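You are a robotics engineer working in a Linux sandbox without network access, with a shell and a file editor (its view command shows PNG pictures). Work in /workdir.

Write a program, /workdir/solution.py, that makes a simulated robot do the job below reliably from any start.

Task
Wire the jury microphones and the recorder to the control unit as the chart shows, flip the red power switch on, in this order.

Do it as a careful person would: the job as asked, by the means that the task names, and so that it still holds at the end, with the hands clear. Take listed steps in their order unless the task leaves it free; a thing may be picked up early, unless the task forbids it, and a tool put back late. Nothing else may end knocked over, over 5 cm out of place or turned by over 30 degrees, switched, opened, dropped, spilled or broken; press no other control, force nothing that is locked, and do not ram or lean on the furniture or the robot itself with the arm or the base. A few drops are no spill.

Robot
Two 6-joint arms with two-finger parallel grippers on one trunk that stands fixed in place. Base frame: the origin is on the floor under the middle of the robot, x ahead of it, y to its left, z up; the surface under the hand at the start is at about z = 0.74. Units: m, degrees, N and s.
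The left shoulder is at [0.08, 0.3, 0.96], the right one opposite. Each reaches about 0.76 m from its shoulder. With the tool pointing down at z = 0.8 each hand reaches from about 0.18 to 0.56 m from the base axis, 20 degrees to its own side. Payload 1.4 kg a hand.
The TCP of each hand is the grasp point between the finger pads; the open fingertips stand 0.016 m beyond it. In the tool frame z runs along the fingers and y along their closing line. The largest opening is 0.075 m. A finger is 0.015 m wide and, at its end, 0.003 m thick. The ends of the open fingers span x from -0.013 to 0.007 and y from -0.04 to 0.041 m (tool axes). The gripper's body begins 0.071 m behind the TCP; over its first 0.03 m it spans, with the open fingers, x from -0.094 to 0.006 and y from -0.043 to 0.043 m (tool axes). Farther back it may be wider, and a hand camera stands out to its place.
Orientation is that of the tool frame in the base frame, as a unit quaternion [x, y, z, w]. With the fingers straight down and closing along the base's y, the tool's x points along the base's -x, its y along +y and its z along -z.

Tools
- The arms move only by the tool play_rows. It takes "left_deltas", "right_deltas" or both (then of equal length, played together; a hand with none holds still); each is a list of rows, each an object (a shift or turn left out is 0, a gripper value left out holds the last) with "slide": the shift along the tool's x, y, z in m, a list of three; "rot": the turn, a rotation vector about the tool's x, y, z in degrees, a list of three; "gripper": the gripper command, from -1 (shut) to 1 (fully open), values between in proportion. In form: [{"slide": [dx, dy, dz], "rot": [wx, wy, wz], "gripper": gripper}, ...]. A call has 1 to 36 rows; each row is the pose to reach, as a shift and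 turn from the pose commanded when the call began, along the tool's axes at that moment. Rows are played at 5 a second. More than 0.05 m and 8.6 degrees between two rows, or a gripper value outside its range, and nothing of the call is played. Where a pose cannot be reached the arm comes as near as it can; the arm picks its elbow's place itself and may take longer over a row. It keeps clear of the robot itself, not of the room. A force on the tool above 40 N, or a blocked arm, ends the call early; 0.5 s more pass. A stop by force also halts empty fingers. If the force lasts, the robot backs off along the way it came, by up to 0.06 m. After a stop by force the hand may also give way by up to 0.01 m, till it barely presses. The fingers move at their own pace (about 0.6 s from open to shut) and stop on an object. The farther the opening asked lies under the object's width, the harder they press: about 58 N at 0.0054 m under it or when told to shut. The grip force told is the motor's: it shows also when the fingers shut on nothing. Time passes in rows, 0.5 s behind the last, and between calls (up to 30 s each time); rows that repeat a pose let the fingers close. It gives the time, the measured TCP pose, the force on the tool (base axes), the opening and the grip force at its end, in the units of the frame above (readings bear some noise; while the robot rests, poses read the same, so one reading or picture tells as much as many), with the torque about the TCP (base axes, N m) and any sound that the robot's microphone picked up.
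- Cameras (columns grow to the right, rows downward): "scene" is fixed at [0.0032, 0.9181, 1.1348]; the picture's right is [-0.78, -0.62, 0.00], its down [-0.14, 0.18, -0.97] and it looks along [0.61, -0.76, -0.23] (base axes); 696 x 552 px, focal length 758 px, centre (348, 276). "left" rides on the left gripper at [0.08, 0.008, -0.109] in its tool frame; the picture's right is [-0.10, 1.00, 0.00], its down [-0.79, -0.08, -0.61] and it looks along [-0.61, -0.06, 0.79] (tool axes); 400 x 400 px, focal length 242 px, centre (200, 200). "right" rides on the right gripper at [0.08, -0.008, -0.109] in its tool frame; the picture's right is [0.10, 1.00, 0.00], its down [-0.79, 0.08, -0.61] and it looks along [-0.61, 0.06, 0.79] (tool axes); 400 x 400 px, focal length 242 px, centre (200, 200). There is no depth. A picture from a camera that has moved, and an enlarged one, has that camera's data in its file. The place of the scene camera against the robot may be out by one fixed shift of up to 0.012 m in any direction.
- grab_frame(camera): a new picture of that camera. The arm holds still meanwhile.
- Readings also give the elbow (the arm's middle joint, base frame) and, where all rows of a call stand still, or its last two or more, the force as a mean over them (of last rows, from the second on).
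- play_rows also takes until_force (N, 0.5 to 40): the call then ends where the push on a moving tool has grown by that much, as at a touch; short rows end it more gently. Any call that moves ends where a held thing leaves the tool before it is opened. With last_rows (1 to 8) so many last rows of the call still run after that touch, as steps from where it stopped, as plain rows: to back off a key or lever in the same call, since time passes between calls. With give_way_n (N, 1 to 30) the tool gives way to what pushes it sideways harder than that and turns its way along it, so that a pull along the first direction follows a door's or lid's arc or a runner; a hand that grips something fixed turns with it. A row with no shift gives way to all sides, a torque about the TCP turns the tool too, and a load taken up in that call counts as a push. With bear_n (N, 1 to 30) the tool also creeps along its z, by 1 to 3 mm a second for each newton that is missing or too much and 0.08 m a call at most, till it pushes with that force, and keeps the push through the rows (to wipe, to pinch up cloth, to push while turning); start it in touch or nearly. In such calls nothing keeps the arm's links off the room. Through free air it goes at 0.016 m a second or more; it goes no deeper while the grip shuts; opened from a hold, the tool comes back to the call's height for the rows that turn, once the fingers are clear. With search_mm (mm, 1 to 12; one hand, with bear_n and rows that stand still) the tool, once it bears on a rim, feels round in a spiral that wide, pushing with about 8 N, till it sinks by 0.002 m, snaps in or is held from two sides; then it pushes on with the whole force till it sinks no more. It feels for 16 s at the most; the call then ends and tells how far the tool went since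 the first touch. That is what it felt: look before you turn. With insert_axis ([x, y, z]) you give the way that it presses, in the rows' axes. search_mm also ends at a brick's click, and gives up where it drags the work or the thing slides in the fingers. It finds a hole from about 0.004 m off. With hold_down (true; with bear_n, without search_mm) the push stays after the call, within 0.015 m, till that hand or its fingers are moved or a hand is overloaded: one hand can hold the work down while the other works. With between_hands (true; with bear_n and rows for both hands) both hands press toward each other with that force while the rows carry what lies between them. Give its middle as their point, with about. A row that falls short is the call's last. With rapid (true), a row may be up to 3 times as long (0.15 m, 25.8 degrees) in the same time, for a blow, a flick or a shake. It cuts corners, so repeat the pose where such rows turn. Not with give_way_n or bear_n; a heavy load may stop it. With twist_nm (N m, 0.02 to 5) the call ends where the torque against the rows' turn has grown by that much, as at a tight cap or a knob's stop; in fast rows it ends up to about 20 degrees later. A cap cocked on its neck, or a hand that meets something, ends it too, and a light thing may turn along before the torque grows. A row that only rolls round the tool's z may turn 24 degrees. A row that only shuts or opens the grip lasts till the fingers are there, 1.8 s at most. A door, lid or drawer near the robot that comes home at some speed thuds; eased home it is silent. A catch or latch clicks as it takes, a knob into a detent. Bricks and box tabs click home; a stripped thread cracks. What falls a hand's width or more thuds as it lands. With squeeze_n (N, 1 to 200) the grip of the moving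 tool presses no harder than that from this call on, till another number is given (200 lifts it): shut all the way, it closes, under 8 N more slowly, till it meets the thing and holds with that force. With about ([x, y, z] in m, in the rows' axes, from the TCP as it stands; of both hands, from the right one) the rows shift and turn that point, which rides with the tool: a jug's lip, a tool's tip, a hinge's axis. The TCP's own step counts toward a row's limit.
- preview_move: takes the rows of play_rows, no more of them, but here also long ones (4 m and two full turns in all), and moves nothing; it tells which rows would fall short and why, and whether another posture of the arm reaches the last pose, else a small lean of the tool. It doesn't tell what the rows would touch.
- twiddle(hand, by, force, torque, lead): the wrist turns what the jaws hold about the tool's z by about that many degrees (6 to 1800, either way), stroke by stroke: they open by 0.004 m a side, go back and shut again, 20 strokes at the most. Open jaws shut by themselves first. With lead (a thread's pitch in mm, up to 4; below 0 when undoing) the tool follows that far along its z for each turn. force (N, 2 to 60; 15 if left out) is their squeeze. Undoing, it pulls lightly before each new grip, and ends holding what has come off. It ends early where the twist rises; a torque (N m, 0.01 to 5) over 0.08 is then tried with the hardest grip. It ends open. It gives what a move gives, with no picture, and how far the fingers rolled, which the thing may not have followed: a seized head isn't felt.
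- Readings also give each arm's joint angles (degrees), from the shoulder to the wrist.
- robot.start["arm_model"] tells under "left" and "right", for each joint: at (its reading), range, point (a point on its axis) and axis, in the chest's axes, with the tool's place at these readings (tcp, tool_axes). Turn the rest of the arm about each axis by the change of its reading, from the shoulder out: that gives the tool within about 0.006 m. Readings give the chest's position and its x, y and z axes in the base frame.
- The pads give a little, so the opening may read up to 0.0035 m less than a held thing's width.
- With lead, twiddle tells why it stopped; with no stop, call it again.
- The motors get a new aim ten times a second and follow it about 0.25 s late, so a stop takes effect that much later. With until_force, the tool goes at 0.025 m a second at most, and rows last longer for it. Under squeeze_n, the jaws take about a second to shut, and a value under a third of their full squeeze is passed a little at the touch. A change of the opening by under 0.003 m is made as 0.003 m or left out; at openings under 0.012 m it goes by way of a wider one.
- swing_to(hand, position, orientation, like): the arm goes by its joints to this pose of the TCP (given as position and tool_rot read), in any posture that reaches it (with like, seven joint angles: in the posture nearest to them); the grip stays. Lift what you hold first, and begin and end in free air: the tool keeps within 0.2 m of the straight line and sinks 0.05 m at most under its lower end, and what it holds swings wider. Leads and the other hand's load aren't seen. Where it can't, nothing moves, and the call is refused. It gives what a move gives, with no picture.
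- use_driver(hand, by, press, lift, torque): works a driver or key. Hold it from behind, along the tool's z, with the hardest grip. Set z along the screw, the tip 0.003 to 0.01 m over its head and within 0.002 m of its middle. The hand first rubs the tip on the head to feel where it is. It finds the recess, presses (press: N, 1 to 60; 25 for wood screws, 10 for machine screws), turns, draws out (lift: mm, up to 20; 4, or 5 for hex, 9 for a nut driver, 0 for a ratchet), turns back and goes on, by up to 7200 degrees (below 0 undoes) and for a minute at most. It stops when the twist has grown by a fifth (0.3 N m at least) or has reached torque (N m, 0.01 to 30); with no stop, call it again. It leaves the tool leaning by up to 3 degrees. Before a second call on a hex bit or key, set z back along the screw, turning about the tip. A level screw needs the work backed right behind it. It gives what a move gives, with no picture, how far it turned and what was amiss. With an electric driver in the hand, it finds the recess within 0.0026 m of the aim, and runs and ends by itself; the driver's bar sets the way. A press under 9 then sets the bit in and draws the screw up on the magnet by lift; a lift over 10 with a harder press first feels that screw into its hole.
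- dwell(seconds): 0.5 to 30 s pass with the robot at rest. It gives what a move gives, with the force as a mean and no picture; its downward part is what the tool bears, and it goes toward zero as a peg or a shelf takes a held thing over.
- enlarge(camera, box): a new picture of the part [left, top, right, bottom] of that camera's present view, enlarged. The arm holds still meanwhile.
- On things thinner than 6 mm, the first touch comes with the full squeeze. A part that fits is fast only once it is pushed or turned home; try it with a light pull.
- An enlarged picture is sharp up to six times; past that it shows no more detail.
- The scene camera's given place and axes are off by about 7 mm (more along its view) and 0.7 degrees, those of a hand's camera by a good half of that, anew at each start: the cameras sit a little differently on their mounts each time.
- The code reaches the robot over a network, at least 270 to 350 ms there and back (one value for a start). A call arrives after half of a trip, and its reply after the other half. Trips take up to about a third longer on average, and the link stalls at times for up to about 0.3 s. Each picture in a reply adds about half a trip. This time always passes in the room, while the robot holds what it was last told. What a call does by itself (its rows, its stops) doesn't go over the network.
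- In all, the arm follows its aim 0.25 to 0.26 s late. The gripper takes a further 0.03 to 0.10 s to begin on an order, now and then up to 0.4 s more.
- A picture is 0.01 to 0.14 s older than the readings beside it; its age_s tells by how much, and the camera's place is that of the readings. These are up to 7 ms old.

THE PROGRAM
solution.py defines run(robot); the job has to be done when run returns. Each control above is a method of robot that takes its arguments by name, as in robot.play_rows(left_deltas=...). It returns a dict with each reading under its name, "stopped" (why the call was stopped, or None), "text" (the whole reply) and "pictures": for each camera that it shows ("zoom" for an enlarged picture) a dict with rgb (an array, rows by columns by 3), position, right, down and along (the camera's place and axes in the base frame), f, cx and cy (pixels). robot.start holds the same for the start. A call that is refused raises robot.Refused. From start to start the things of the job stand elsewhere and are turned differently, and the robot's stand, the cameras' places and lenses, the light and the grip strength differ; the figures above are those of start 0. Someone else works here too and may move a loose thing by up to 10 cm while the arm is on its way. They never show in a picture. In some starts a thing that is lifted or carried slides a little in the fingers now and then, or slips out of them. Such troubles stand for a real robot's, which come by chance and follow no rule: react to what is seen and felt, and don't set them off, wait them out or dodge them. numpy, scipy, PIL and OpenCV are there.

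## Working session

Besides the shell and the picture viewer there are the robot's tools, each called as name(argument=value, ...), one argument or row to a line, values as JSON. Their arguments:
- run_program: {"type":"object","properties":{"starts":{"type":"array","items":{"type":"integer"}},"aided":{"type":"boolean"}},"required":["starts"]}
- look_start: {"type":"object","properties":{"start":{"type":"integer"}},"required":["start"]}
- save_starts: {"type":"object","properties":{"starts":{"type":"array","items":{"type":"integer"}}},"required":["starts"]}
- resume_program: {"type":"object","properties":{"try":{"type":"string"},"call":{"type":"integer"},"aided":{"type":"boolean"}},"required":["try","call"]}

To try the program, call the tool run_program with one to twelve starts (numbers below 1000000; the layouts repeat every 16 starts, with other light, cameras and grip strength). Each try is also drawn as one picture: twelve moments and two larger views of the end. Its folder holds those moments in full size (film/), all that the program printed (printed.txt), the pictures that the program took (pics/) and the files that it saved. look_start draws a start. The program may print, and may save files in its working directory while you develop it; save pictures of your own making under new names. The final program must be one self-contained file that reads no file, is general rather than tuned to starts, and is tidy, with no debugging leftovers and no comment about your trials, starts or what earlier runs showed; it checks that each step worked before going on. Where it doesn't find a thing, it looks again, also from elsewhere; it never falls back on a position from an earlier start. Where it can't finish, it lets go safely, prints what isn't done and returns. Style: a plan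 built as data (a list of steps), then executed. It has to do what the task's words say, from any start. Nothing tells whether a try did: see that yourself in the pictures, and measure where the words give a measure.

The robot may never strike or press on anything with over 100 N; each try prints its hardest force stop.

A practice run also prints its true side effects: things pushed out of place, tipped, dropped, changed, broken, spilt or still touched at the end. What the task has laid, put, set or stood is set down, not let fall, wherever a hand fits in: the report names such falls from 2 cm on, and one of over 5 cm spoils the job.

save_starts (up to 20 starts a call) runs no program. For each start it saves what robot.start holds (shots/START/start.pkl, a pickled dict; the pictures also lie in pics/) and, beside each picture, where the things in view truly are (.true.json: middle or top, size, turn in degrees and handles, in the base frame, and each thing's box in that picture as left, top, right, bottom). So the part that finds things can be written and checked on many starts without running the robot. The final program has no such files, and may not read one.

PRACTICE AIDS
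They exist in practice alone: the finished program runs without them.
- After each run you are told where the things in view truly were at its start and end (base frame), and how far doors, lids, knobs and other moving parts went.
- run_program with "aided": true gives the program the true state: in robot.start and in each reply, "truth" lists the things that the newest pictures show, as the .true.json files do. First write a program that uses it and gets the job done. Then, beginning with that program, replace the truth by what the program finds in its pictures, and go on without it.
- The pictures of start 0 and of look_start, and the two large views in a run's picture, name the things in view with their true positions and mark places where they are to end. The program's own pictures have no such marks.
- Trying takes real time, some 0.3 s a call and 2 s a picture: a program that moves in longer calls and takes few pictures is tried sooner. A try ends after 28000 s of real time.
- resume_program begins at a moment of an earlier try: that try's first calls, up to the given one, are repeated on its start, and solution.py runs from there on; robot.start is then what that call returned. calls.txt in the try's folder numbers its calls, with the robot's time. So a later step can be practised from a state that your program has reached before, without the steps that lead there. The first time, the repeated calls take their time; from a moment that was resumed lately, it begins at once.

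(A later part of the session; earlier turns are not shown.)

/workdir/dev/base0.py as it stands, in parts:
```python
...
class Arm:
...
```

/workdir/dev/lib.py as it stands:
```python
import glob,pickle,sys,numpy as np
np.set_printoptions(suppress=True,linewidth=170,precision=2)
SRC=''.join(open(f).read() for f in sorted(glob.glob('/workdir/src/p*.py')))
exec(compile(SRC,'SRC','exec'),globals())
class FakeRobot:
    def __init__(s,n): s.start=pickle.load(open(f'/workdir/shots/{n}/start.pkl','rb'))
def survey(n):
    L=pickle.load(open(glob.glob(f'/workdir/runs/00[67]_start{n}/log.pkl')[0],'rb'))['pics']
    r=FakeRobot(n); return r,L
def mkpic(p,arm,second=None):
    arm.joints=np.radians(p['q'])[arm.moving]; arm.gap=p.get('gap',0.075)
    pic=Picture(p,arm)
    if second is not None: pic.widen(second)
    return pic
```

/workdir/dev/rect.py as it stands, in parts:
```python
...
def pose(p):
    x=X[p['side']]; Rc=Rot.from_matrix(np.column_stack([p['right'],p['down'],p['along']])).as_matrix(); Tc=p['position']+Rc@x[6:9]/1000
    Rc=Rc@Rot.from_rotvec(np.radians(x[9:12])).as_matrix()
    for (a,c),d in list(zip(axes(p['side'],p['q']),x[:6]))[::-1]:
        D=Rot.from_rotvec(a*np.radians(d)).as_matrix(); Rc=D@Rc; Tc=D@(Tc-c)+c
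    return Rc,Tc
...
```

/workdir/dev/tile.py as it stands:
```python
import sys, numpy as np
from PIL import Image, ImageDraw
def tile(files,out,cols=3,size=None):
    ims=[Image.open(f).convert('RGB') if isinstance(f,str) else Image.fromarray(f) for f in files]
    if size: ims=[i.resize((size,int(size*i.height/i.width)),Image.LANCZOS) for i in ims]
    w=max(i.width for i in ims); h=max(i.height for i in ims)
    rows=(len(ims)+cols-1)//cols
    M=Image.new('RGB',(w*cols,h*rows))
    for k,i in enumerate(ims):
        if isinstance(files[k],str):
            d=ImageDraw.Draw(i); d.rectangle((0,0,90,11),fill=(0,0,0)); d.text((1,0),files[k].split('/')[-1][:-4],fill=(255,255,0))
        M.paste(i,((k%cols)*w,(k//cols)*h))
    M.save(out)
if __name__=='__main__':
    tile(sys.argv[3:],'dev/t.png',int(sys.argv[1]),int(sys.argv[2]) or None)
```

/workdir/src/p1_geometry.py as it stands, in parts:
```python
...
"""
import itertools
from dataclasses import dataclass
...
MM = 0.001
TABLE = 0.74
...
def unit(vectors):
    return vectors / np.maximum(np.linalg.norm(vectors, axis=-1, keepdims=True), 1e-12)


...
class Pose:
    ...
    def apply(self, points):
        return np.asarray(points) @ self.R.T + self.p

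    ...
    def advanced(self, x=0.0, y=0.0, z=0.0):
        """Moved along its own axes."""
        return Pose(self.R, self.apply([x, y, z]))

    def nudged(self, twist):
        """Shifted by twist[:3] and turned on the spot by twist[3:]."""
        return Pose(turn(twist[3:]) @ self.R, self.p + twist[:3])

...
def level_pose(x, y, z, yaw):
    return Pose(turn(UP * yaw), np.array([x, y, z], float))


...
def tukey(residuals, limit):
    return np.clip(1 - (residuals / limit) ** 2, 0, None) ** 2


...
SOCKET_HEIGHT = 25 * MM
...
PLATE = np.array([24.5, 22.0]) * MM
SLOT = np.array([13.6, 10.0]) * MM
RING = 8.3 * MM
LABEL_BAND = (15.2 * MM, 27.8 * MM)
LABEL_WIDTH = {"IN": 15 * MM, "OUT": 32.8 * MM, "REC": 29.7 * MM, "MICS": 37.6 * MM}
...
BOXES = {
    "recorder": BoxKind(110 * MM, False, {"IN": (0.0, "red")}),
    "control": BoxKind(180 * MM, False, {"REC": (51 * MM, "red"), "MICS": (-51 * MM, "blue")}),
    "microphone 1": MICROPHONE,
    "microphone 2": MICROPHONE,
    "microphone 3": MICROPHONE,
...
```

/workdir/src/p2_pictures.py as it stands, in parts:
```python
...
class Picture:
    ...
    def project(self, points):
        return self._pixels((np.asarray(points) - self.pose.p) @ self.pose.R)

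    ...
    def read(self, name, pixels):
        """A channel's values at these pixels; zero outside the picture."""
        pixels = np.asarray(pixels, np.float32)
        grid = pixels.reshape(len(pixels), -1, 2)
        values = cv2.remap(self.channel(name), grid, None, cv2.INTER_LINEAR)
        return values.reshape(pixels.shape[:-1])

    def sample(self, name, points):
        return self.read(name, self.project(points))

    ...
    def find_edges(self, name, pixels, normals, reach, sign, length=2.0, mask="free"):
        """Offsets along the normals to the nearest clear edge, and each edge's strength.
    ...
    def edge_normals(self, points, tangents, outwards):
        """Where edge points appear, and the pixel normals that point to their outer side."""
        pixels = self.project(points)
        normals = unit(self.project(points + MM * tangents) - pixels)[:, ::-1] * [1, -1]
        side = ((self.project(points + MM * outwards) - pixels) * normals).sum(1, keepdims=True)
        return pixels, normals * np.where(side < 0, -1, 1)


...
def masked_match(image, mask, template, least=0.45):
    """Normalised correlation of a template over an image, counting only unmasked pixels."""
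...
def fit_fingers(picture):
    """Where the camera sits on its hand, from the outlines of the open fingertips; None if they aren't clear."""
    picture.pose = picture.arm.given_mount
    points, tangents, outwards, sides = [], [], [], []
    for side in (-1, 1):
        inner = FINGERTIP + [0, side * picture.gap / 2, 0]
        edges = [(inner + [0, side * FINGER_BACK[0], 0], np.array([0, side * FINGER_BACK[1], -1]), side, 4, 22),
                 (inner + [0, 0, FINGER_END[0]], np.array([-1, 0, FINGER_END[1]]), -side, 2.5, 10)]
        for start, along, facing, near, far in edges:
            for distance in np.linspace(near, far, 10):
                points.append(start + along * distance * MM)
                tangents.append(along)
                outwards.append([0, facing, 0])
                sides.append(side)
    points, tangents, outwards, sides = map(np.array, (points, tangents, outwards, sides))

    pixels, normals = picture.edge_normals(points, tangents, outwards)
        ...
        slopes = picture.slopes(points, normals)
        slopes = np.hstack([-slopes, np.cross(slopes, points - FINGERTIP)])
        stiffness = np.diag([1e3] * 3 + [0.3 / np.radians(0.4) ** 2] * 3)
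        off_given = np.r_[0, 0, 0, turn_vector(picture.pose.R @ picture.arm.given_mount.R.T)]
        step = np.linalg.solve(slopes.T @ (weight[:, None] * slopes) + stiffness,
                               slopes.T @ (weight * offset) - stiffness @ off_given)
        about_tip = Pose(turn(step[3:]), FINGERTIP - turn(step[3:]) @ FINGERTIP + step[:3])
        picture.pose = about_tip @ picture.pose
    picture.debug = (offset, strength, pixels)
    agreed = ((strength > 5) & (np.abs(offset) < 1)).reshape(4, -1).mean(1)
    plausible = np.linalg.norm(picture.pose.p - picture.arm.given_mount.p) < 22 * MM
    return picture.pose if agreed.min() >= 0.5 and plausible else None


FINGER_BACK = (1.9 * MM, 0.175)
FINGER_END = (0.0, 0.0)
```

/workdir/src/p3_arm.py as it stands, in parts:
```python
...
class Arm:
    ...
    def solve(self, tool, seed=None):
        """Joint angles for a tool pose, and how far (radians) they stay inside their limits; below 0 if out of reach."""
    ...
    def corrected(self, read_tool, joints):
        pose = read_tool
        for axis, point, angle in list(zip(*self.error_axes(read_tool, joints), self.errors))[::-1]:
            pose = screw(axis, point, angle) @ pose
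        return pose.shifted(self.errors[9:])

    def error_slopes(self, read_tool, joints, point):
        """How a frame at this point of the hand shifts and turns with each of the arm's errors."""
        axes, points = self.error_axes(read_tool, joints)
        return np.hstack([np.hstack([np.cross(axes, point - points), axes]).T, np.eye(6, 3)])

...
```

View /workdir/dev/t.png

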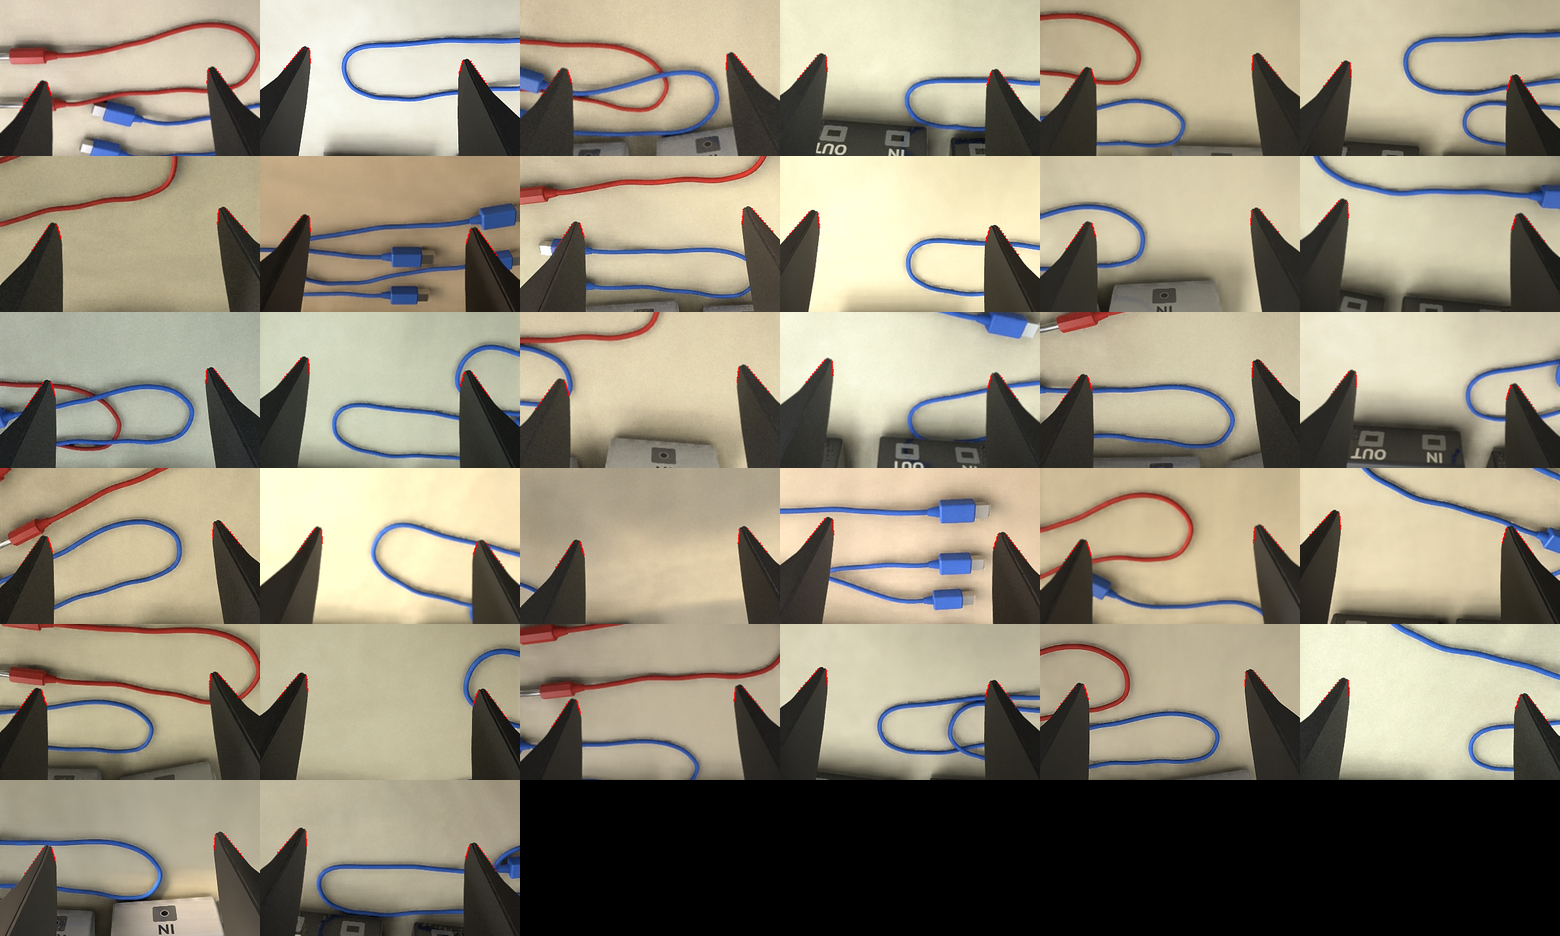

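```bash
cd /workdir; sed -i 's/^FINGERTIP = .*/FINGERTIP = np.array([7.0, 0.0, 16.0]) * MM/' src/p1_geometry.py
python3 - <<'E'
import re
s=open('/workdir/src/p2_pictures.py').read()
s=s.replace("""        edges = [(inner + [0, side * FINGER_BACK[0], 0], np.array([0, side * FINGER_BACK[1], -1]), side, 4, 22),
                 (inner + [0, 0, FINGER_END[0]], np.array([-1, 0, FINGER_END[1]]), -side, 2.5, 10)]
        for start, along, facing, near, far in edges:""","""        back = (inner + [0, side * 1.9 * MM, 0], np.array([0, side * 0.175, -1]), side, 4, 22)
        end = (inner, np.array([-1, 0, 0]), -side, 2.5, 10)
        for start, along, facing, near, far in (back, end):""")
s=s.replace("""

FINGER_BACK = (1.9 * MM, 0.175)
FINGER_END = (0.0, 0.0)
""","")
s=s.replace("    picture.debug = (offset, strength, pixels)\n","")
open('/workdir/src/p2_pictures.py','w').write(s)
E
cat > src/p4_boxes.py <<'E'


# ------------------------------------------------- boxes and arm calibration

def front_template(kind, left, right, top, bottom, pitch):
    """How a part of a box's front looks; the bounds are offsets to the left and heights over the table."""
    fine = 0.2 * MM
    columns, rows = (np.round(np.array([left - right, top - bottom]) / pitch)).astype(int)
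    face, plate, hole, ink, line = (70, 125, 65, 190, 170) if kind.dark else (135, 82, 62, 55, 140)
    image = np.full((round(rows * pitch / fine), round(columns * pitch / fine)), face, np.uint8)

    def pixel(offset, height):
        return round((left - offset) / fine), round((top - height) / fine)

    for label, (offset, colour) in kind.sockets.items():
        middle = np.array([offset, SOCKET_HEIGHT])
        cv2.rectangle(image, pixel(*(middle + PLATE / 2)), pixel(*(middle - PLATE / 2)), plate, -1)
        for shade, thickness in ((hole, -1), (line, 3)):
            if colour == "blue":
                cv2.rectangle(image, pixel(*(middle + SLOT / 2)), pixel(*(middle - SLOT / 2)), shade, thickness)
            else:
                cv2.circle(image, pixel(*middle), round(RING / 2 / fine), shade, thickness)
        letters = np.zeros((120, 400), np.uint8)
        cv2.putText(letters, label, (20, 90), cv2.FONT_HERSHEY_SIMPLEX, 2.6, 255, 10)
        x, y, w, h = cv2.boundingRect(letters)
        x0, y0 = pixel(offset + LABEL_WIDTH[label] / 2, SOCKET_HEIGHT + LABEL_BAND[1])
        x1, y1 = pixel(offset - LABEL_WIDTH[label] / 2, SOCKET_HEIGHT + LABEL_BAND[0])
        place = np.array([[(x1 - x0) / w, 0, x0 - x * (x1 - x0) / w], [0, (y1 - y0) / h, y0 - y * (y1 - y0) / h]])
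        image[cv2.warpAffine(letters, place, image.shape[::-1]) > 127] = ink
    return cv2.resize(image.astype(np.float32), (columns, rows), interpolation=cv2.INTER_AREA)


def front_grid(left, right, top, bottom, pitch):
    """The points of a box's front plane that match the pixels of such a template."""
    columns, rows = (np.round(np.array([left - right, top - bottom]) / pitch)).astype(int)
    offsets, heights = np.meshgrid(left - (np.arange(columns) + 0.5) * pitch, top - (np.arange(rows) + 0.5) * pitch)
    return np.stack([np.zeros_like(offsets), offsets, heights], -1)


def band_pass(image, mask, fine, coarse):
    def blur(sigma):
        return cv2.GaussianBlur(image * mask, (0, 0), sigma) / (cv2.GaussianBlur(mask, (0, 0), sigma) + 1e-3)
    return blur(fine) - blur(coarse)


def match_front(picture, kind, box, bounds, margins, pitch, mask="bare"):
    """Match a part of a box's front around its expected place. Gives the scores and the shift that each stands for."""
    left, right, top, bottom = bounds
    across, upward = np.round(np.array(margins) / pitch).astype(int)
    grid = box.apply(front_grid(left + across * pitch, right - across * pitch,
                                top + upward * pitch, bottom - upward * pitch, pitch))
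    pixels = picture.project(grid)
    usable = (picture.read(mask, pixels) > 0.99).astype(np.float32)
    template = front_template(kind, *bounds, pitch)
    fine, coarse = 0.9 * MM / pitch, 5 * MM / pitch
    scores = masked_match(band_pass(picture.read("grey", pixels), usable, fine, coarse), usable,
                          band_pass(template, np.ones_like(template), fine, coarse))
    rows, columns = np.indices(scores.shape)
    return scores, np.stack([0 * rows, across - columns, upward - rows], -1) * pitch


def sight_boxes(picture, kind, least=0.5):
    """All fronts of this kind in a picture, as (score, pose) with the best first. No place is assumed."""
    bounds = (kind.width / 2 - 3 * MM, 3 * MM - kind.width / 2, 55 * MM, 7 * MM)
    found = []
    for x, yaw in itertools.product(np.arange(0.42, 0.63, 0.016), np.radians([-16, -8, 0, 8, 16])):
        for y in picture.pose.p[1] + np.arange(-0.28, 0.29, 0.08):
            box = level_pose(x, y, TABLE, yaw)
            scores, shifts = match_front(picture, kind, box, bounds, (0.042, 0.05), 1.5 * MM, "free")
            best = np.unravel_index(scores.argmax(), scores.shape)
            if scores[best] > least:
                found.append((float(scores[best]), box.advanced(*shifts[best])))
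    distinct = []
    for score, box in sorted(found, key=lambda item: -item[0]):
        pixel = picture.project(box.p)
        if all(np.linalg.norm(pixel - picture.project(other.p)) > 0.75 * kind.width * picture.scale(box.p)
               for _, other in distinct):
            distinct.append((score, box))
    return distinct


def socket_edges(kind, label):
    """Points on a socket's printed edges in the box's frame, with outward normals and the kind of each edge."""
    offset, colour = kind.sockets[label]
    places, normals, signs = [], [], []
    outlines = [(PLATE, 3.8 * MM, 5, -1 if kind.dark else 1)]
    if colour == "blue":
        outlines.append((SLOT, 2.2 * MM, 3, 0))
    else:
        for angle in np.arange(12) * np.pi / 6:
            normals.append([np.cos(angle), np.sin(angle)])
            places.append(np.array(normals[-1]) * RING / 2)
            signs.append(0)
    for size, corner, count, sign in outlines:
        for normal in np.array([[1, 0], [-1, 0], [0, 1], [0, -1]]):
            for share in np.linspace(-1, 1, count):
                places.append(normal * size / 2 + share * normal[::-1] * (size / 2 - corner))
                normals.append(normal)
                signs.append(sign)
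    points = np.insert(np.array(places) + [offset, SOCKET_HEIGHT], 0, 0, axis=1)
    return points, np.insert(np.array(normals, float), 0, 0, axis=1), np.array(signs)


class Room:
    """The boxes' places and both arms' errors, estimated together by an iterated Kalman filter."""

    VIEW_SPREAD = np.r_[[0.8 * MM] * 3, np.radians([0.25] * 3)]
    BOX_SPREAD = np.array([0.05, 0.05, 0.3])

    def __init__(self, arms):
        self.arms = arms
        size = len(Arm.ERROR_SPREAD)
        self.index = {side: np.arange(size) + k * size for k, side in enumerate(arms)}
        self.index.update({name: np.arange(3) + len(arms) * size + 3 * k for k, name in enumerate(BOXES)})
        spread = np.concatenate([Arm.ERROR_SPREAD] * len(arms) + [self.BOX_SPREAD] * len(BOXES))
        self.state, self.covariance = np.zeros(len(spread)), np.diag(spread ** 2)
        self.known = set()

    def box(self, name, state=None):
        """A box's frame: under the middle of its front, x into the box, y to the left."""
        x, y, yaw = (self.state if state is None else state)[self.index[name]]
        return level_pose(x, y, TABLE, yaw)

    def socket(self, name, label):
        return self.box(name).advanced(0, BOXES[name].sockets[label][0], SOCKET_HEIGHT)

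    def loosen(self, name, spread):
        """Allow for a box having moved."""
        self.covariance[self.index[name], self.index[name]] += np.square(spread)

    def _place_camera(self, picture, state, view):
        picture.arm.errors = state[self.index[picture.arm.side]]
        picture.pose = (picture.arm.corrected(picture.read_tool, picture.joints) @ picture.arm.mount).nudged(view)

    def _solve(self, pictures, marks, state):
        """Fit the state and this view's own error to marks (picture, box, points, normals, pixels, sigma)."""
        size = len(self.state)
        information = np.zeros((size + 6, size + 6))
        information[:size, :size] = np.linalg.inv(self.covariance)
        information[size:, size:] = np.diag(self.VIEW_SPREAD ** -2)
        prior = np.r_[self.state, np.zeros(6)]
        for limit in (None, None, 12, 6, 4, 4):
            total, pull = information.copy(), information @ (prior - state)
            for picture in pictures:
                self._place_camera(picture, state, state[size:])
            misfits = []
            for picture, name, points, normals, pixels, sigma in marks:
                box = self.box(name, state)
                points = box.apply(points)
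                misfit = ((pixels - picture.project(points)) * normals).sum(1) / sigma
                slopes = picture.slopes(points, normals) / sigma
                by_view = np.hstack([-slopes, np.cross(slopes, points - picture.pose.p)])
                rows = np.zeros((len(points), size + 6))
                rows[:, size:] = by_view
                rows[:, self.index[picture.arm.side]] = by_view @ picture.arm.error_slopes(
                    picture.read_tool, picture.joints, picture.pose.p)
                rows[:, self.index[name]] = np.c_[slopes[:, :2], np.cross(points - box.p, slopes)[:, 2]]
                weight = 1 / (1 + np.abs(misfit) / 3) if limit is None else tukey(misfit, limit)
                total += rows.T @ (weight[:, None] * rows)
                pull += rows.T @ (weight * misfit)
                misfits.append(misfit)
            state = state + np.linalg.solve(total, pull)
        for picture in pictures:
            self._place_camera(picture, state, state[size:])
        surprise = (state - prior) @ information @ (state - prior)
        return state, np.linalg.inv(total)[:size, :size], misfits, surprise

    @staticmethod
    def _point_mark(picture, name, label, seen_box, sigma):
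        point = np.array([0, BOXES[name].sockets[label][0], SOCKET_HEIGHT])
        seen = seen_box.apply(point)
        return (picture, name, np.array([point] * 2), np.eye(2), np.array([picture.project(seen)] * 2),
                sigma * picture.scale(seen))

    def introduce(self, picture, sightings):
        """Start from rough sightings {name: pose} of boxes, then measure them."""
        marks = []
        for name, box in sightings.items():
            index = self.index[name]
            self.state[index] = [*box.p[:2], box.yaw]
            self.covariance[index, :] = self.covariance[:, index] = 0
            self.covariance[index, index] = self.BOX_SPREAD ** 2
            marks += [self._point_mark(picture, name, label, box, 1.5 * MM) for label in BOXES[name].sockets]
        state = self._solve([picture], marks, np.r_[self.state, np.zeros(6)])[0]
        seen = self.observe([picture], sightings, state=state)
        self.known.update(name for name, _ in seen)
        return seen

    def observe(self, pictures, names=None, reach=10 * MM, state=None):
        """Measure the sockets that these pictures, all from one pose, show. Gives the sockets that were seen."""
        size = len(self.state)
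        state = np.r_[self.state, np.zeros(6)] if state is None else state
        sockets, marks = [], []
        for picture, name in itertools.product(pictures, sorted(self.known if names is None else names)):
            self._place_camera(picture, state, state[size:])
            kind, box = BOXES[name], self.box(name, state)
            for label, (offset, _) in kind.sockets.items():
                middle = box.apply([0, offset, SOCKET_HEIGHT])
                pixel, facing = picture.project(middle), unit(middle - picture.pose.p) @ box.R[:, 0]
                if facing < 0.45 or (pixel < 0).any() or (pixel > picture.rgb.shape[1::-1]).any():
                    continue
                bounds = (offset + 17 * MM, offset - 17 * MM, 54 * MM, 9 * MM)
                scores, shifts = match_front(picture, kind, box, bounds, (reach, reach), 0.5 * MM)
                best = np.unravel_index(scores.argmax(), scores.shape)
                if scores[best] > 0.55:
                    sockets.append((picture, name, label))
                    marks.append(self._point_mark(picture, name, label, box.advanced(*shifts[best]), 0.6 * MM))
        for search in (1.6 * MM, 1.0 * MM, 0.7 * MM):
            if not sockets:
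                break
            state = self._solve(pictures, marks, state)[0]
            marks = [self._edge_marks(*socket, state, search) for socket in sockets]
        seen = set()
        if sockets:
            state, covariance, misfits, surprise = self._solve(pictures, marks, state)
            self.debug = (marks, misfits, surprise)
            seen = {socket[1:] for socket, misfit in zip(sockets, misfits) if (np.abs(misfit) < 2.5).sum() >= 12}
            if seen and surprise < 80:
                self.state, self.covariance = state[:size], covariance
                return seen
        for picture in pictures:
            self._place_camera(picture, self.state, np.zeros(6))
        return set()

    def _edge_marks(self, picture, name, label, state, search):
        box = self.box(name, state)
        local, outwards, signs = socket_edges(BOXES[name], label)
        points, outwards = box.apply(local), outwards @ box.R.T
        pixels, normals = picture.edge_normals(points, np.cross(outwards, box.R[:, 0]), outwards)
        scale = picture.scale(points.mean(0))
        offset, strength = picture.find_edges("grey", pixels, normals, max(1.5, search * scale), signs,
                                              length=np.where(signs == 0, 0.8, 1.6) * MM * scale, mask="bare")
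        good = (strength > 1.5) & ((signs != 0) | (scale > 2.5 / MM))
        pixels = pixels + offset[:, None] * normals
        return picture, name, local[good], normals[good], pixels[good], 0.25 + 0.04 * MM * scale
E
cat > dev/a.py <<'E'
sys_path=__import__('sys').path.insert(0,'dev')
from lib import *
import time,json
for s in map(int,sys.argv[1:]):
    r,L=survey(s)
    arms={k:Arm(r,k) for k in ('left','right')}
    for side,A in arms.items():
        P=[p for p in L if p['side']==side]
        A.mount=fit_fingers(mkpic(P[0],A))
        pic=mkpic(P[3],A,P[4]); t=time.time()
        for nm in (('control','recorder') if side=='left' else ('control','microphone 1')):
            print(s,side,nm,[(round(sc,2),b.p.round(3).tolist(),round(np.degrees(b.yaw))) for sc,b in sight_boxes(pic,BOXES[nm],0.4)],round(time.time()-t,1))
E
python3 dev/a.py 0 3 8 10
```

```text
0 left control [(0.49, [0.548, 0.205, 0.744], 0)] 2.0
0 left recorder [(0.75, [0.548, 0.403, 0.738], 0), (0.44, [0.583, 0.006, 0.695], 8), (0.43, [0.467, -0.04, 0.692], 8), (0.43, [0.55, 0.256, 0.743], 8)] 3.0
0 right control [] 2.0
0 right microphone 1 [(0.82, [0.564, -0.308, 0.725], 0), (0.79, [0.548, -0.136, 0.726], 0), (0.75, [0.551, 0.034, 0.719], 8)] 3.6
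3 left control [(0.49, [0.536, 0.074, 0.755], 8)] 2.0
3 left recorder [(0.83, [0.564, 0.236, 0.728], 0), (0.5, [0.548, 0.118, 0.744], 0), (0.42, [0.624, -0.032, 0.785], 8)] 3.1
3 right control [(0.63, [0.548, 0.065, 0.732], 0)] 2.0
3 right microphone 1 [(0.9, [0.548, -0.444, 0.74], 0), (0.84, [0.548, -0.296, 0.738], 0), (0.8, [0.548, -0.13, 0.732], 0)] 3.5
8 left control [(0.64, [0.5, 0.213, 0.758], 0)] 2.1
8 left recorder [(0.73, [0.522, 0.403, 0.738], 16), (0.51, [0.625, 0.201, 0.752], 8), (0.48, [0.55, 0.009, 0.712], 8), (0.46, [0.636, 0.051, 0.788], -16), (0.45, [0.516, 0.268, 0.749], 0), (0.4, [0.436, -0.011, 0.696], 0)] 3.1
8 right control [] 1.9
8 right microphone 1 [(0.75, [0.5, -0.151, 0.73], 0), (0.74, [0.468, -0.317, 0.734], 0), (0.69, [0.516, 0.032, 0.712], 0)] 3.6
10 left control [(0.52, [0.548, 0.024, 0.744], 0)] 2.0
10 left recorder [(0.74, [0.548, 0.191, 0.728], 0), (0.46, [0.559, 0.068, 0.737], -8), (0.43, [0.633, -0.075, 0.785], 16)] 3.1
10 right control [] 2.0
10 right microphone 1 [(0.88, [0.548, -0.499, 0.749], 0), (0.85, [0.564, -0.174, 0.754], 0), (0.83, [0.548, -0.346, 0.747], 0)] 3.7
```

```bash
cd /workdir; cat > dev/a.py <<'E'
sys_path=__import__('sys').path.insert(0,'dev')
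from lib import *
from tile import tile
ims=[]
for s in (0,3,10):
    r,L=survey(s)
    A=Arm(r,'left'); P=[p for p in L if p['side']=='left']
    A.mount=fit_fingers(mkpic(P[0],A))
    pic=mkpic(P[3],A,P[4]); k=BOXES['control']
    b=sight_boxes(pic,k,0.4)[0][1]
    bounds=(0.09,-0.09,0.06,0)
    g=pic.sample('grey',b.apply(front_grid(*bounds,0.0005))); m=pic.sample('free',b.apply(front_grid(*bounds,0.0005)))
    ims+=[np.dstack([g,g,g*m]).astype('u1')]
ims.append(np.dstack([front_template(k,*bounds,0.0005)]*3).astype('u1'))
tile(ims,'dev/t.png',2)
E
python3 dev/a.py
```

```text
(no output)
```

View /workdir/dev/t.png

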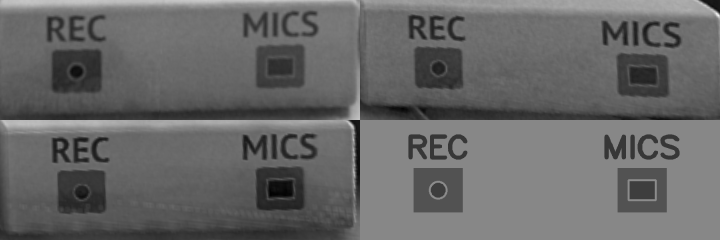

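```bash
cd /workdir; python3 - <<'E'
s=open('/workdir/src/p4_boxes.py').read()
a=s.index('def front_template'); b=s.index('def socket_edges')
new='''WINDOW = np.array([17, -17, 29, -16]) * MM  # left, right, top and bottom of a socket with its label


@functools.lru_cache(maxsize=None)
def socket_template(dark, label, colour, pitch):
    """How a socket and its label look, filtered as the pictures are."""
    fine = 0.2 * MM
    left, _, top, _ = WINDOW
    rows, columns = window_grid(WINDOW, pitch).shape[:2]
    face, plate, hole, ink, line = (70, 125, 65, 190, 170) if dark else (135, 82, 62, 55, 140)
    image = np.full((round(rows * pitch / fine), round(columns * pitch / fine)), face, np.uint8)

    def pixel(offset, height):
        return round((left - offset) / fine), round((top - height) / fine)

    cv2.rectangle(image, pixel(*PLATE / 2), pixel(*-PLATE / 2), plate, -1)
    for shade, thickness in ((hole, -1), (line, 3)):
        if colour == "blue":
            cv2.rectangle(image, pixel(*SLOT / 2), pixel(*-SLOT / 2), shade, thickness)
        else:
            cv2.circle(image, pixel(0, 0), round(RING / 2 / fine), shade, thickness)
    x0, y0 = pixel(LABEL_WIDTH[label] / 2, LABEL_BAND[1])
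    x1, y1 = pixel(-LABEL_WIDTH[label] / 2, LABEL_BAND[0])
    image[lettering(label, (x0, y0, x1, y1), image.shape)] = ink
    image = cv2.resize(image.astype(np.float32), (columns, rows), interpolation=cv2.INTER_AREA)
    return band_pass(image, np.ones_like(image), pitch)


def lettering(text, frame, shape):
    """A mask of this shape with the text stretched to fill a frame."""
    letters = np.zeros((120, 400), np.uint8)
    cv2.putText(letters, text, (20, 90), cv2.FONT_HERSHEY_SIMPLEX, 2.6, 255, 10)
    x, y, w, h = cv2.boundingRect(letters)
    sx, sy = (frame[2] - frame[0]) / w, (frame[3] - frame[1]) / h
    place = np.array([[sx, 0, frame[0] - x * sx], [0, sy, frame[1] - y * sy]])
    return cv2.warpAffine(letters, place, shape[::-1]) > 127


def window_grid(bounds, pitch):
    """The points of a window on a box's front, in a socket's frame, one for each pixel."""
    left, right, top, bottom = bounds
    columns, rows = np.round(np.array([left - right, top - bottom]) / pitch + 1e-6).astype(int)
    offsets, heights = np.meshgrid(left - (np.arange(columns) + 0.5) * pitch, top - (np.arange(rows) + 0.5) * pitch)
    return np.stack([np.zeros_like(offsets), offsets, heights], -1)


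def band_pass(image, mask, pitch):
    def blur(sigma):
        return cv2.GaussianBlur(image * mask, (0, 0), sigma) / (cv2.GaussianBlur(mask, (0, 0), sigma) + 1e-3)
    return blur(0.9 * MM / pitch) - blur(6 * MM / pitch)


def match_socket(picture, kind, label, socket, margins, pitch, least):
    """Look for a socket in its front's plane around this pose. Gives (score, point) of the matches, best first."""
    across, upward = np.round(np.array(margins) / pitch).astype(int)
    grid = window_grid(WINDOW + np.array([across, -across, upward, -upward]) * pitch, pitch)
    pixels = picture.project(socket.apply(grid))
    usable = (picture.read("bare", pixels) > 0.99).astype(np.float32)
    scores = masked_match(band_pass(picture.read("grey", pixels), usable, pitch), usable,
                          socket_template(kind.dark, label, kind.sockets[label][1], pitch))
    rows, columns = np.nonzero((scores > least) & (scores == ndimage.maximum_filter(scores, 9)))
    points = socket.apply(np.stack([0 * rows, across - columns, upward - rows], -1) * pitch)
    return sorted(zip(scores[rows, columns], points), key=lambda match: -match[0])


def sight_sockets(picture, kind, label):
    """All sockets of this look in a picture, best first. No place is assumed."""
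    found = []
    for x, yaw, y in itertools.product(np.arange(0.42, 0.63, 0.025), np.radians([-14, 0, 14]),
                                       picture.pose.p[1] + np.arange(-0.3, 0.31, 0.12)):
        found += match_socket(picture, kind, label, level_pose(x, y, TABLE + SOCKET_HEIGHT, yaw),
                              (0.062, 0.05), 1.2 * MM, 0.55)
    distinct = []
    for score, point in sorted(found, key=lambda match: -match[0]):
        if all(np.linalg.norm(picture.project(point) - picture.project(other)) > 12 * MM * picture.scale(point)
               for _, other in distinct):
            distinct.append((score, point))
    return distinct


def sight_boxes(picture, kind):
    """All boxes of this kind in a picture, best first, as (score, {label: where its socket is seen})."""
    sockets = [sight_sockets(picture, kind, label) for label in kind.sockets]
    offsets = [offset for offset, _ in kind.sockets.values()]
    boxes = []
    for matches in itertools.product(*sockets):
        scores, points = zip(*matches)
        x = np.mean(points, axis=0)[0]
        rays = np.array(points) - picture.pose.p
        points = picture.pose.p + rays * (x - picture.pose.p[0]) / rays[:, :1]
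        spacing = offsets[0] - offsets[-1]
        if np.linalg.norm(points[0] - points[-1] - [0, spacing, 0]) <= 0.25 * spacing:
            boxes.append((np.mean(scores), dict(zip(kind.sockets, points))))
    return sorted(boxes, key=lambda box: -box[0])


'''
s=s[:a]+new+s[b:]
a=s.index('    @staticmethod\n    def _point_mark'); b=s.index('        state = self._solve([picture], marks, np.r_')
s=s[:a]+'''    @staticmethod
    def _point_mark(picture, name, label, seen, sigma):
        point = np.array([0, BOXES[name].sockets[label][0], SOCKET_HEIGHT])
        return (picture, name, np.array([point] * 2), np.eye(2), np.array([picture.project(seen)] * 2),
                sigma * picture.scale(seen))

    def introduce(self, picture, sightings):
        """Start from rough sightings {name: {label: point}} of boxes, then measure them."""
        marks = []
        for name, sockets in sightings.items():
            if name not in self.known:
                index = self.index[name]
                self.state[index] = [*np.mean(list(sockets.values()), axis=0)[:2], 0]
                self.covariance[index, :] = self.covariance[:, index] = 0
                self.covariance[index, index] = self.BOX_SPREAD ** 2
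            marks += [self._point_mark(picture, name, label, point, 1.2 * MM) for label, point in sockets.items()]
'''+s[b:]
a=s.index('            kind, box = BOXES[name], self.box(name, state)\n'); b=s.index('        for search in (1.6')
s=s[:a]+'''            for label in BOXES[name].sockets:
                socket = self.socket(name, label, state)
                pixel, facing = picture.project(socket.p), unit(socket.p - picture.pose.p) @ socket.R[:, 0]
                if facing < 0.45 or (pixel < 0).any() or (pixel > picture.rgb.shape[1::-1]).any():
                    continue
                for _, point in match_socket(picture, BOXES[name], label, socket, (reach, reach), 0.5 * MM, 0.55)[:1]:
                    sockets.append((picture, name, label))
                    marks.append(self._point_mark(picture, name, label, point, 0.6 * MM))
'''+s[b:]
s=s.replace('''    def socket(self, name, label):
        return self.box(name).adv''','''    def socket(self, name, label, state=None):
        return self.box(name, state).adv''')
open('/workdir/src/p4_boxes.py','w').write(s)
s=open('/workdir/src/p1_geometry.py').read()
s=s.replace('import itertools','import functools\nimport itertools')
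open('/workdir/src/p1_geometry.py','w').write(s)
E
cat > dev/a.py <<'E'
sys_path=__import__('sys').path.insert(0,'dev')
from lib import *
import time,json
for s in map(int,sys.argv[1:]):
    r,L=survey(s)
    arms={k:Arm(r,k) for k in ('left','right')}
    for side,A in arms.items():
        P=[p for p in L if p['side']==side]
        A.mount=fit_fingers(mkpic(P[0],A))
        pic=mkpic(P[3],A,P[4]); t=time.time()
        for nm in (('control','recorder') if side=='left' else ('microphone 1',)):
            print(s,nm[:3],' '.join('%.2f(%d,%d,%d)'%(sc,*(np.mean(list(b.values()),0)*1000)) for sc,b in sight_boxes(pic,BOXES[nm])[:5]),end=' | ')
    print()
E
export OMP_NUM_THREADS=1 OPENBLAS_NUM_THREADS=1; time (python3 dev/a.py 0 1 2 3 4 5 6 7 > /tmp/a & python3 dev/a.py 8 9 10 11 12 13 14 15 >/tmp/b; wait); cat /tmp/a /tmp/b
```

```text
0 con 0.71(545,204,772) | 0 rec 0.85(545,401,765) 0.56(470,263,714) | 0 mic 0.89(545,-302,761) 0.88(520,9,764) 0.87(545,-136,753) | 
1 con 0.72(520,160,760) | 1 rec 0.91(505,348,762) 0.62(622,158,761) 0.60(520,109,760) | 1 mic 0.87(470,-40,764) 0.86(493,-188,754) 0.86(495,-346,756) | 
2 con 0.74(538,165,759) | 2 rec 0.87(508,341,772) 0.56(545,215,757) 0.55(545,115,754) | 2 mic 0.89(520,-363,751) 0.88(520,-213,756) 0.87(520,-50,747) | 
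3 con 0.79(557,63,766) | 3 rec 0.88(545,235,763) 0.57(545,118,771) | 3 mic 0.92(545,-441,766) 0.92(545,-295,765) 0.90(550,-129,756) | 
4 con 0.70(532,226,750) 0.59(532,338,756) | 4 rec 0.84(545,403,754) 0.56(520,275,759) | 4 mic 0.90(545,28,764) 0.88(520,-139,771) 0.87(545,-304,760) | 
5 con 0.74(495,97,763) | 5 rec 0.89(495,277,755) 0.69(535,205,802) 0.62(595,83,765) 0.56(420,45,715) 0.55(485,206,802) | 5 mic 0.89(520,-77,778) 0.87(499,-390,761) 0.87(496,-239,777) | 
6 con 0.67(540,136,778) | 6 rec 0.88(552,316,777) 0.60(604,-133,810) 0.55(620,5,813) | 6 mic 0.90(545,-192,776) 0.88(570,-21,764) 0.87(553,-351,769) | 
7 con 0.72(520,103,755) | 7 rec 0.88(495,302,762) 0.69(608,-120,815) 0.62(620,90,759) 0.59(621,-66,815) 0.59(520,50,754) | 7 mic 0.92(495,-425,765) 0.89(495,-261,759) 0.87(482,-97,759) | 
8 con 0.69(507,213,778) | 8 rec 0.80(498,389,778) 0.74(628,199,774) 0.56(595,221,791) | 8 mic 0.94(470,-317,756) 0.91(495,-153,758) 0.86(495,13,753) | 
9 con 0.70(563,148,763) | 9 rec 0.86(570,344,756) 0.67(586,-108,814) 0.59(429,345,714) 0.55(595,219,802) | 9 mic 0.88(532,-196,765) 0.87(542,-345,770) 0.86(545,-34,760) | 
10 con 0.75(557,17,764) | 10 rec 0.83(545,191,755) | 10 mic 0.89(545,-345,774) 0.88(557,-174,781) | 
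11 con 0.64(568,148,775) | 11 rec 0.83(558,340,796) 0.61(612,16,814) 0.61(508,237,717) 0.59(585,-111,808) 0.59(581,90,762) | 11 mic 0.89(520,-43,752) 0.88(532,-335,752) 0.85(524,-192,749) | 
12 con 0.64(514,170,755) | 12 rec 0.82(533,334,759) | 12 mic 0.89(545,-22,788) 0.87(557,-179,781) 0.86(570,-355,768) | 
13 con 0.73(545,157,775) | 13 rec 0.87(545,331,773) | 13 mic 0.89(545,-37,765) 0.88(531,-351,765) 0.87(532,-194,763) | 
14 con 0.75(545,150,753) | 14 rec 0.89(536,321,751) 0.65(578,256,781) | 14 mic 0.90(545,-44,753) 0.89(545,-364,758) 0.88(545,-203,760) | 
15 con 0.74(480,157,756) | 15 rec 0.87(495,330,750) 0.71(620,138,726) 0.58(522,-62,805) | 15 mic 0.88(495,-190,769) 0.88(495,-32,774) 0.87(495,-349,765) | 
real	0m15.345s
user	0m29.162s
sys	0m0.499s
```

```bash
cd /workdir; cat > dev/cal.py <<'E'
sys_path=__import__('sys').path.insert(0,'dev')
import lib
from lib import *
import time,json,os
def truth(s):
    t={}
    for c in ('scene','left','right'):
        for x in json.load(open(f'shots/{s}/pics/000_{c}.true.json'))['things']: t[x['name']]=x
    out={}
    for n,m,d in (('recorder','recorder',.06),('control unit','control',.06),('left jury microphone','microphone 1',.1115),('middle jury microphone','microphone 2',.1115),('right jury microphone','microphone 3',.1115)):
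        if n in t:
            y=np.radians(t[n]['yaw']+90); out[m]=np.r_[np.array(t[n]['centre'][:2])-d*np.array([np.cos(y),np.sin(y)]),y]
    return out
def calib(s,log=None):
    r,L=survey(s)
    arms={k:Arm(r,k) for k in ('left','right')}; room=Room(arms)
    for side,A in arms.items():
        P=[p for p in L if p['side']==side]
        A.mount=fit_fingers(mkpic(P[0],A))
        pic=mkpic(P[3],A,P[4])
        f=f'dev/cache_{s}_{side}.pkl'
        if not os.path.exists(f):
            if side=='left': sg={n:sight_boxes(pic,BOXES[n])[0][1] for n in ('control','recorder')}
            else: sg={f'microphone {i+1}':b for i,b in enumerate(sorted([b for _,b in sight_boxes(pic,MICROPHONE)[:3]],key=lambda b:-b['IN'][1]))}
            pickle.dump(sg,open(f,'wb'))
        seen=room.introduce(pic,pickle.load(open(f,'rb')))
        if log is not None: log.append((side,'row',len(seen),room.debug))
    for side,A in arms.items():
        P=[p for p in L if p['side']==side]
        for k in (5,7,1):
            pic=mkpic(P[k],A,P[k+1]); seen=room.observe([pic],reach=0.02)
            if log is not None: log.append((side,P[k]['tag'],len(seen),room.debug))
    return room,arms,L
if __name__=='__main__':
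    E=[];G={}
    for s in map(int,sys.argv[1:]):
        log=[]; room,arms,L=calib(s,log); t=truth(s)
        e={n:(room.state[room.index[n]]-t[n])*[1000,1000,57.3] for n in t if n in room.known}
        print(s,' '.join('%d/%.0f'%(l[2],l[3][2]) for l in log),'|',' '.join(n[0]+n[-1]+'(%.1f %.1f %.1f)'%tuple(v) for n,v in e.items()))
        for side,tag,n,(marks,mis,_) in log:
            if tag!='near' or not n: continue
            for (pic,name,loc,nor,pix,sig),m in zip(marks,mis):
                k=BOXES[name]; lab=min(k.sockets,key=lambda l:abs(k.sockets[l][0]-loc[:,1].mean())) if len(loc) else None
                if lab is None: continue
                P,N,S=socket_edges(k,lab); box=room.box(name)
                for l,nn,mm in zip(loc,nor,m):
                    i=np.argmin(np.linalg.norm(P-l,axis=1)); sl=pic.slopes(box.apply(l[None]),nn[None])[0]@(box.R@N[i])
                    if abs(mm)<4: G.setdefault((name[:3],lab,int(S[i]!=0)),{}).setdefault(tuple(np.round(N[i,1:]).astype(int).tolist()),[]).append(mm*sig/sl*1000)
    for k,v in sorted(G.items()): print(k,' '.join('%s %.2f±%.2f'%(d,np.median(v[d]),np.std(v[d])) for d in ((1,0),(-1,0),(0,1),(0,-1)) if d in v))
E
export OMP_NUM_THREADS=1 OPENBLAS_NUM_THREADS=1; time python3 dev/cal.py $(seq 0 15)
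```

```text
0 3/6 6/1 3/5 4/10 6/16 6/54 5/23 6/13 | rr(4.6 21.4 1.9) cl(10.6 17.1 2.2) m3(24.0 3.4 1.3)
1 3/8 6/3 3/5 2/4 3/6 6/15 5/20 7/14 | rr(5.2 18.1 1.7) m2(17.4 4.2 1.5) m3(20.1 0.3 1.3)
2 3/3 6/8 3/5 5/8 7/11 7/16 5/11 8/8 | rr(18.6 14.6 0.8) m2(30.9 2.2 1.0) m3(33.5 -1.6 0.7)
3 3/2 6/1 4/14 2/31 3/13 6/9 0/93 6/58 | rr(9.3 13.8 1.7) m2(21.1 7.9 0.8) m3(24.5 3.7 0.7)
4 3/3 6/0 5/9 6/17 6/5 6/19 5/13 7/13 | rr(27.3 -2.0 -0.7) cl(24.4 -5.2 -0.8) m3(15.8 -18.7 -1.1)
5 3/5 6/3 3/2 4/12 5/10 6/16 4/13 8/15 | rr(4.3 4.2 0.2) cl(4.5 1.5 -0.1) m1(4.1 -3.7 -0.1) m2(3.5 -7.3 -0.3) m3(3.3 -12.5 -0.0)
6 3/5 6/1 3/11 5/27 5/11 7/24 6/13 7/18 | rr(-0.0 15.2 1.0) m2(10.6 2.9 1.2) m3(14.4 -1.1 1.2)
7 3/6 6/3 3/2 3/11 5/9 6/45 4/12 8/31 | rr(8.5 12.3 0.6) m2(19.2 -0.3 1.2) m3(21.9 -4.6 1.1)
8 3/12 6/2 3/6 2/11 2/3 4/7 4/15 6/15 | rr(-7.7 -2.1 -0.6) cl(-9.2 -5.9 -0.2) m3(25.1 -1.5 0.9)
9 3/3 6/2 3/5 4/9 5/9 7/29 6/13 7/15 | rr(6.6 12.6 1.3) m2(16.1 -0.1 1.4) m3(19.3 -3.1 0.9)
10 3/2 4/1 3/8 4/13 2/3 5/11 5/43 3/14 | rr(10.7 -8.1 -0.7) m1(3.5 -16.7 -1.1) m2(-0.4 -20.7 -1.1)
11 3/20 6/6 3/11 3/6 2/5 6/6 5/15 6/5 | rr(-0.3 -19.4 -2.4) m2(29.1 3.5 0.5) m3(31.2 -0.2 0.3)
12 3/7 6/1 5/14 5/19 7/21 0/83 5/30 3/49 | rr(26.5 -12.1 -1.9) m2(12.9 -24.4 -1.6) m3(5.6 -29.7 -1.3)
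13 3/7 6/1 3/4 5/22 3/3 7/14 6/13 7/8 | rr(2.7 15.9 1.8) m2(16.3 3.3 1.5) m3(20.2 -1.7 1.5)
14 3/1 6/1 3/2 5/12 7/14 7/10 5/17 7/8 | rr(15.2 12.1 0.6) m2(22.1 0.0 0.7) m3(24.1 -4.7 0.7)
15 3/2 6/2 3/4 4/15 6/7 6/18 5/19 7/10 | rr(19.5 0.8 -0.2) m2(15.3 -11.1 -0.4) m3(14.0 -15.7 -0.4)
('con', 'MICS', 1) (1, 0) 0.06±0.10 (-1, 0) 0.06±0.11 (0, 1) -0.06±0.11 (0, -1) -0.08±0.14
('con', 'REC', 1) (1, 0) 0.01±0.07 (-1, 0) -0.02±0.09 (0, 1) -0.04±0.09 (0, -1) -0.06±0.11
('mic', 'IN', 1) (1, 0) 0.08±0.14 (-1, 0) 0.28±0.15 (0, 1) 0.03±0.13 (0, -1) 0.04±0.12
('mic', 'OUT', 1) (1, 0) 0.29±0.14 (-1, 0) 0.06±0.11 (0, 1) 0.03±0.11 (0, -1) 0.04±0.10
('rec', 'IN', 1) (1, 0) 0.03±0.07 (-1, 0) 0.03±0.07 (0, 1) -0.03±0.06 (0, -1) -0.03±0.07
real	0m40.936s
user	0m40.377s
sys	0m0.383s
```

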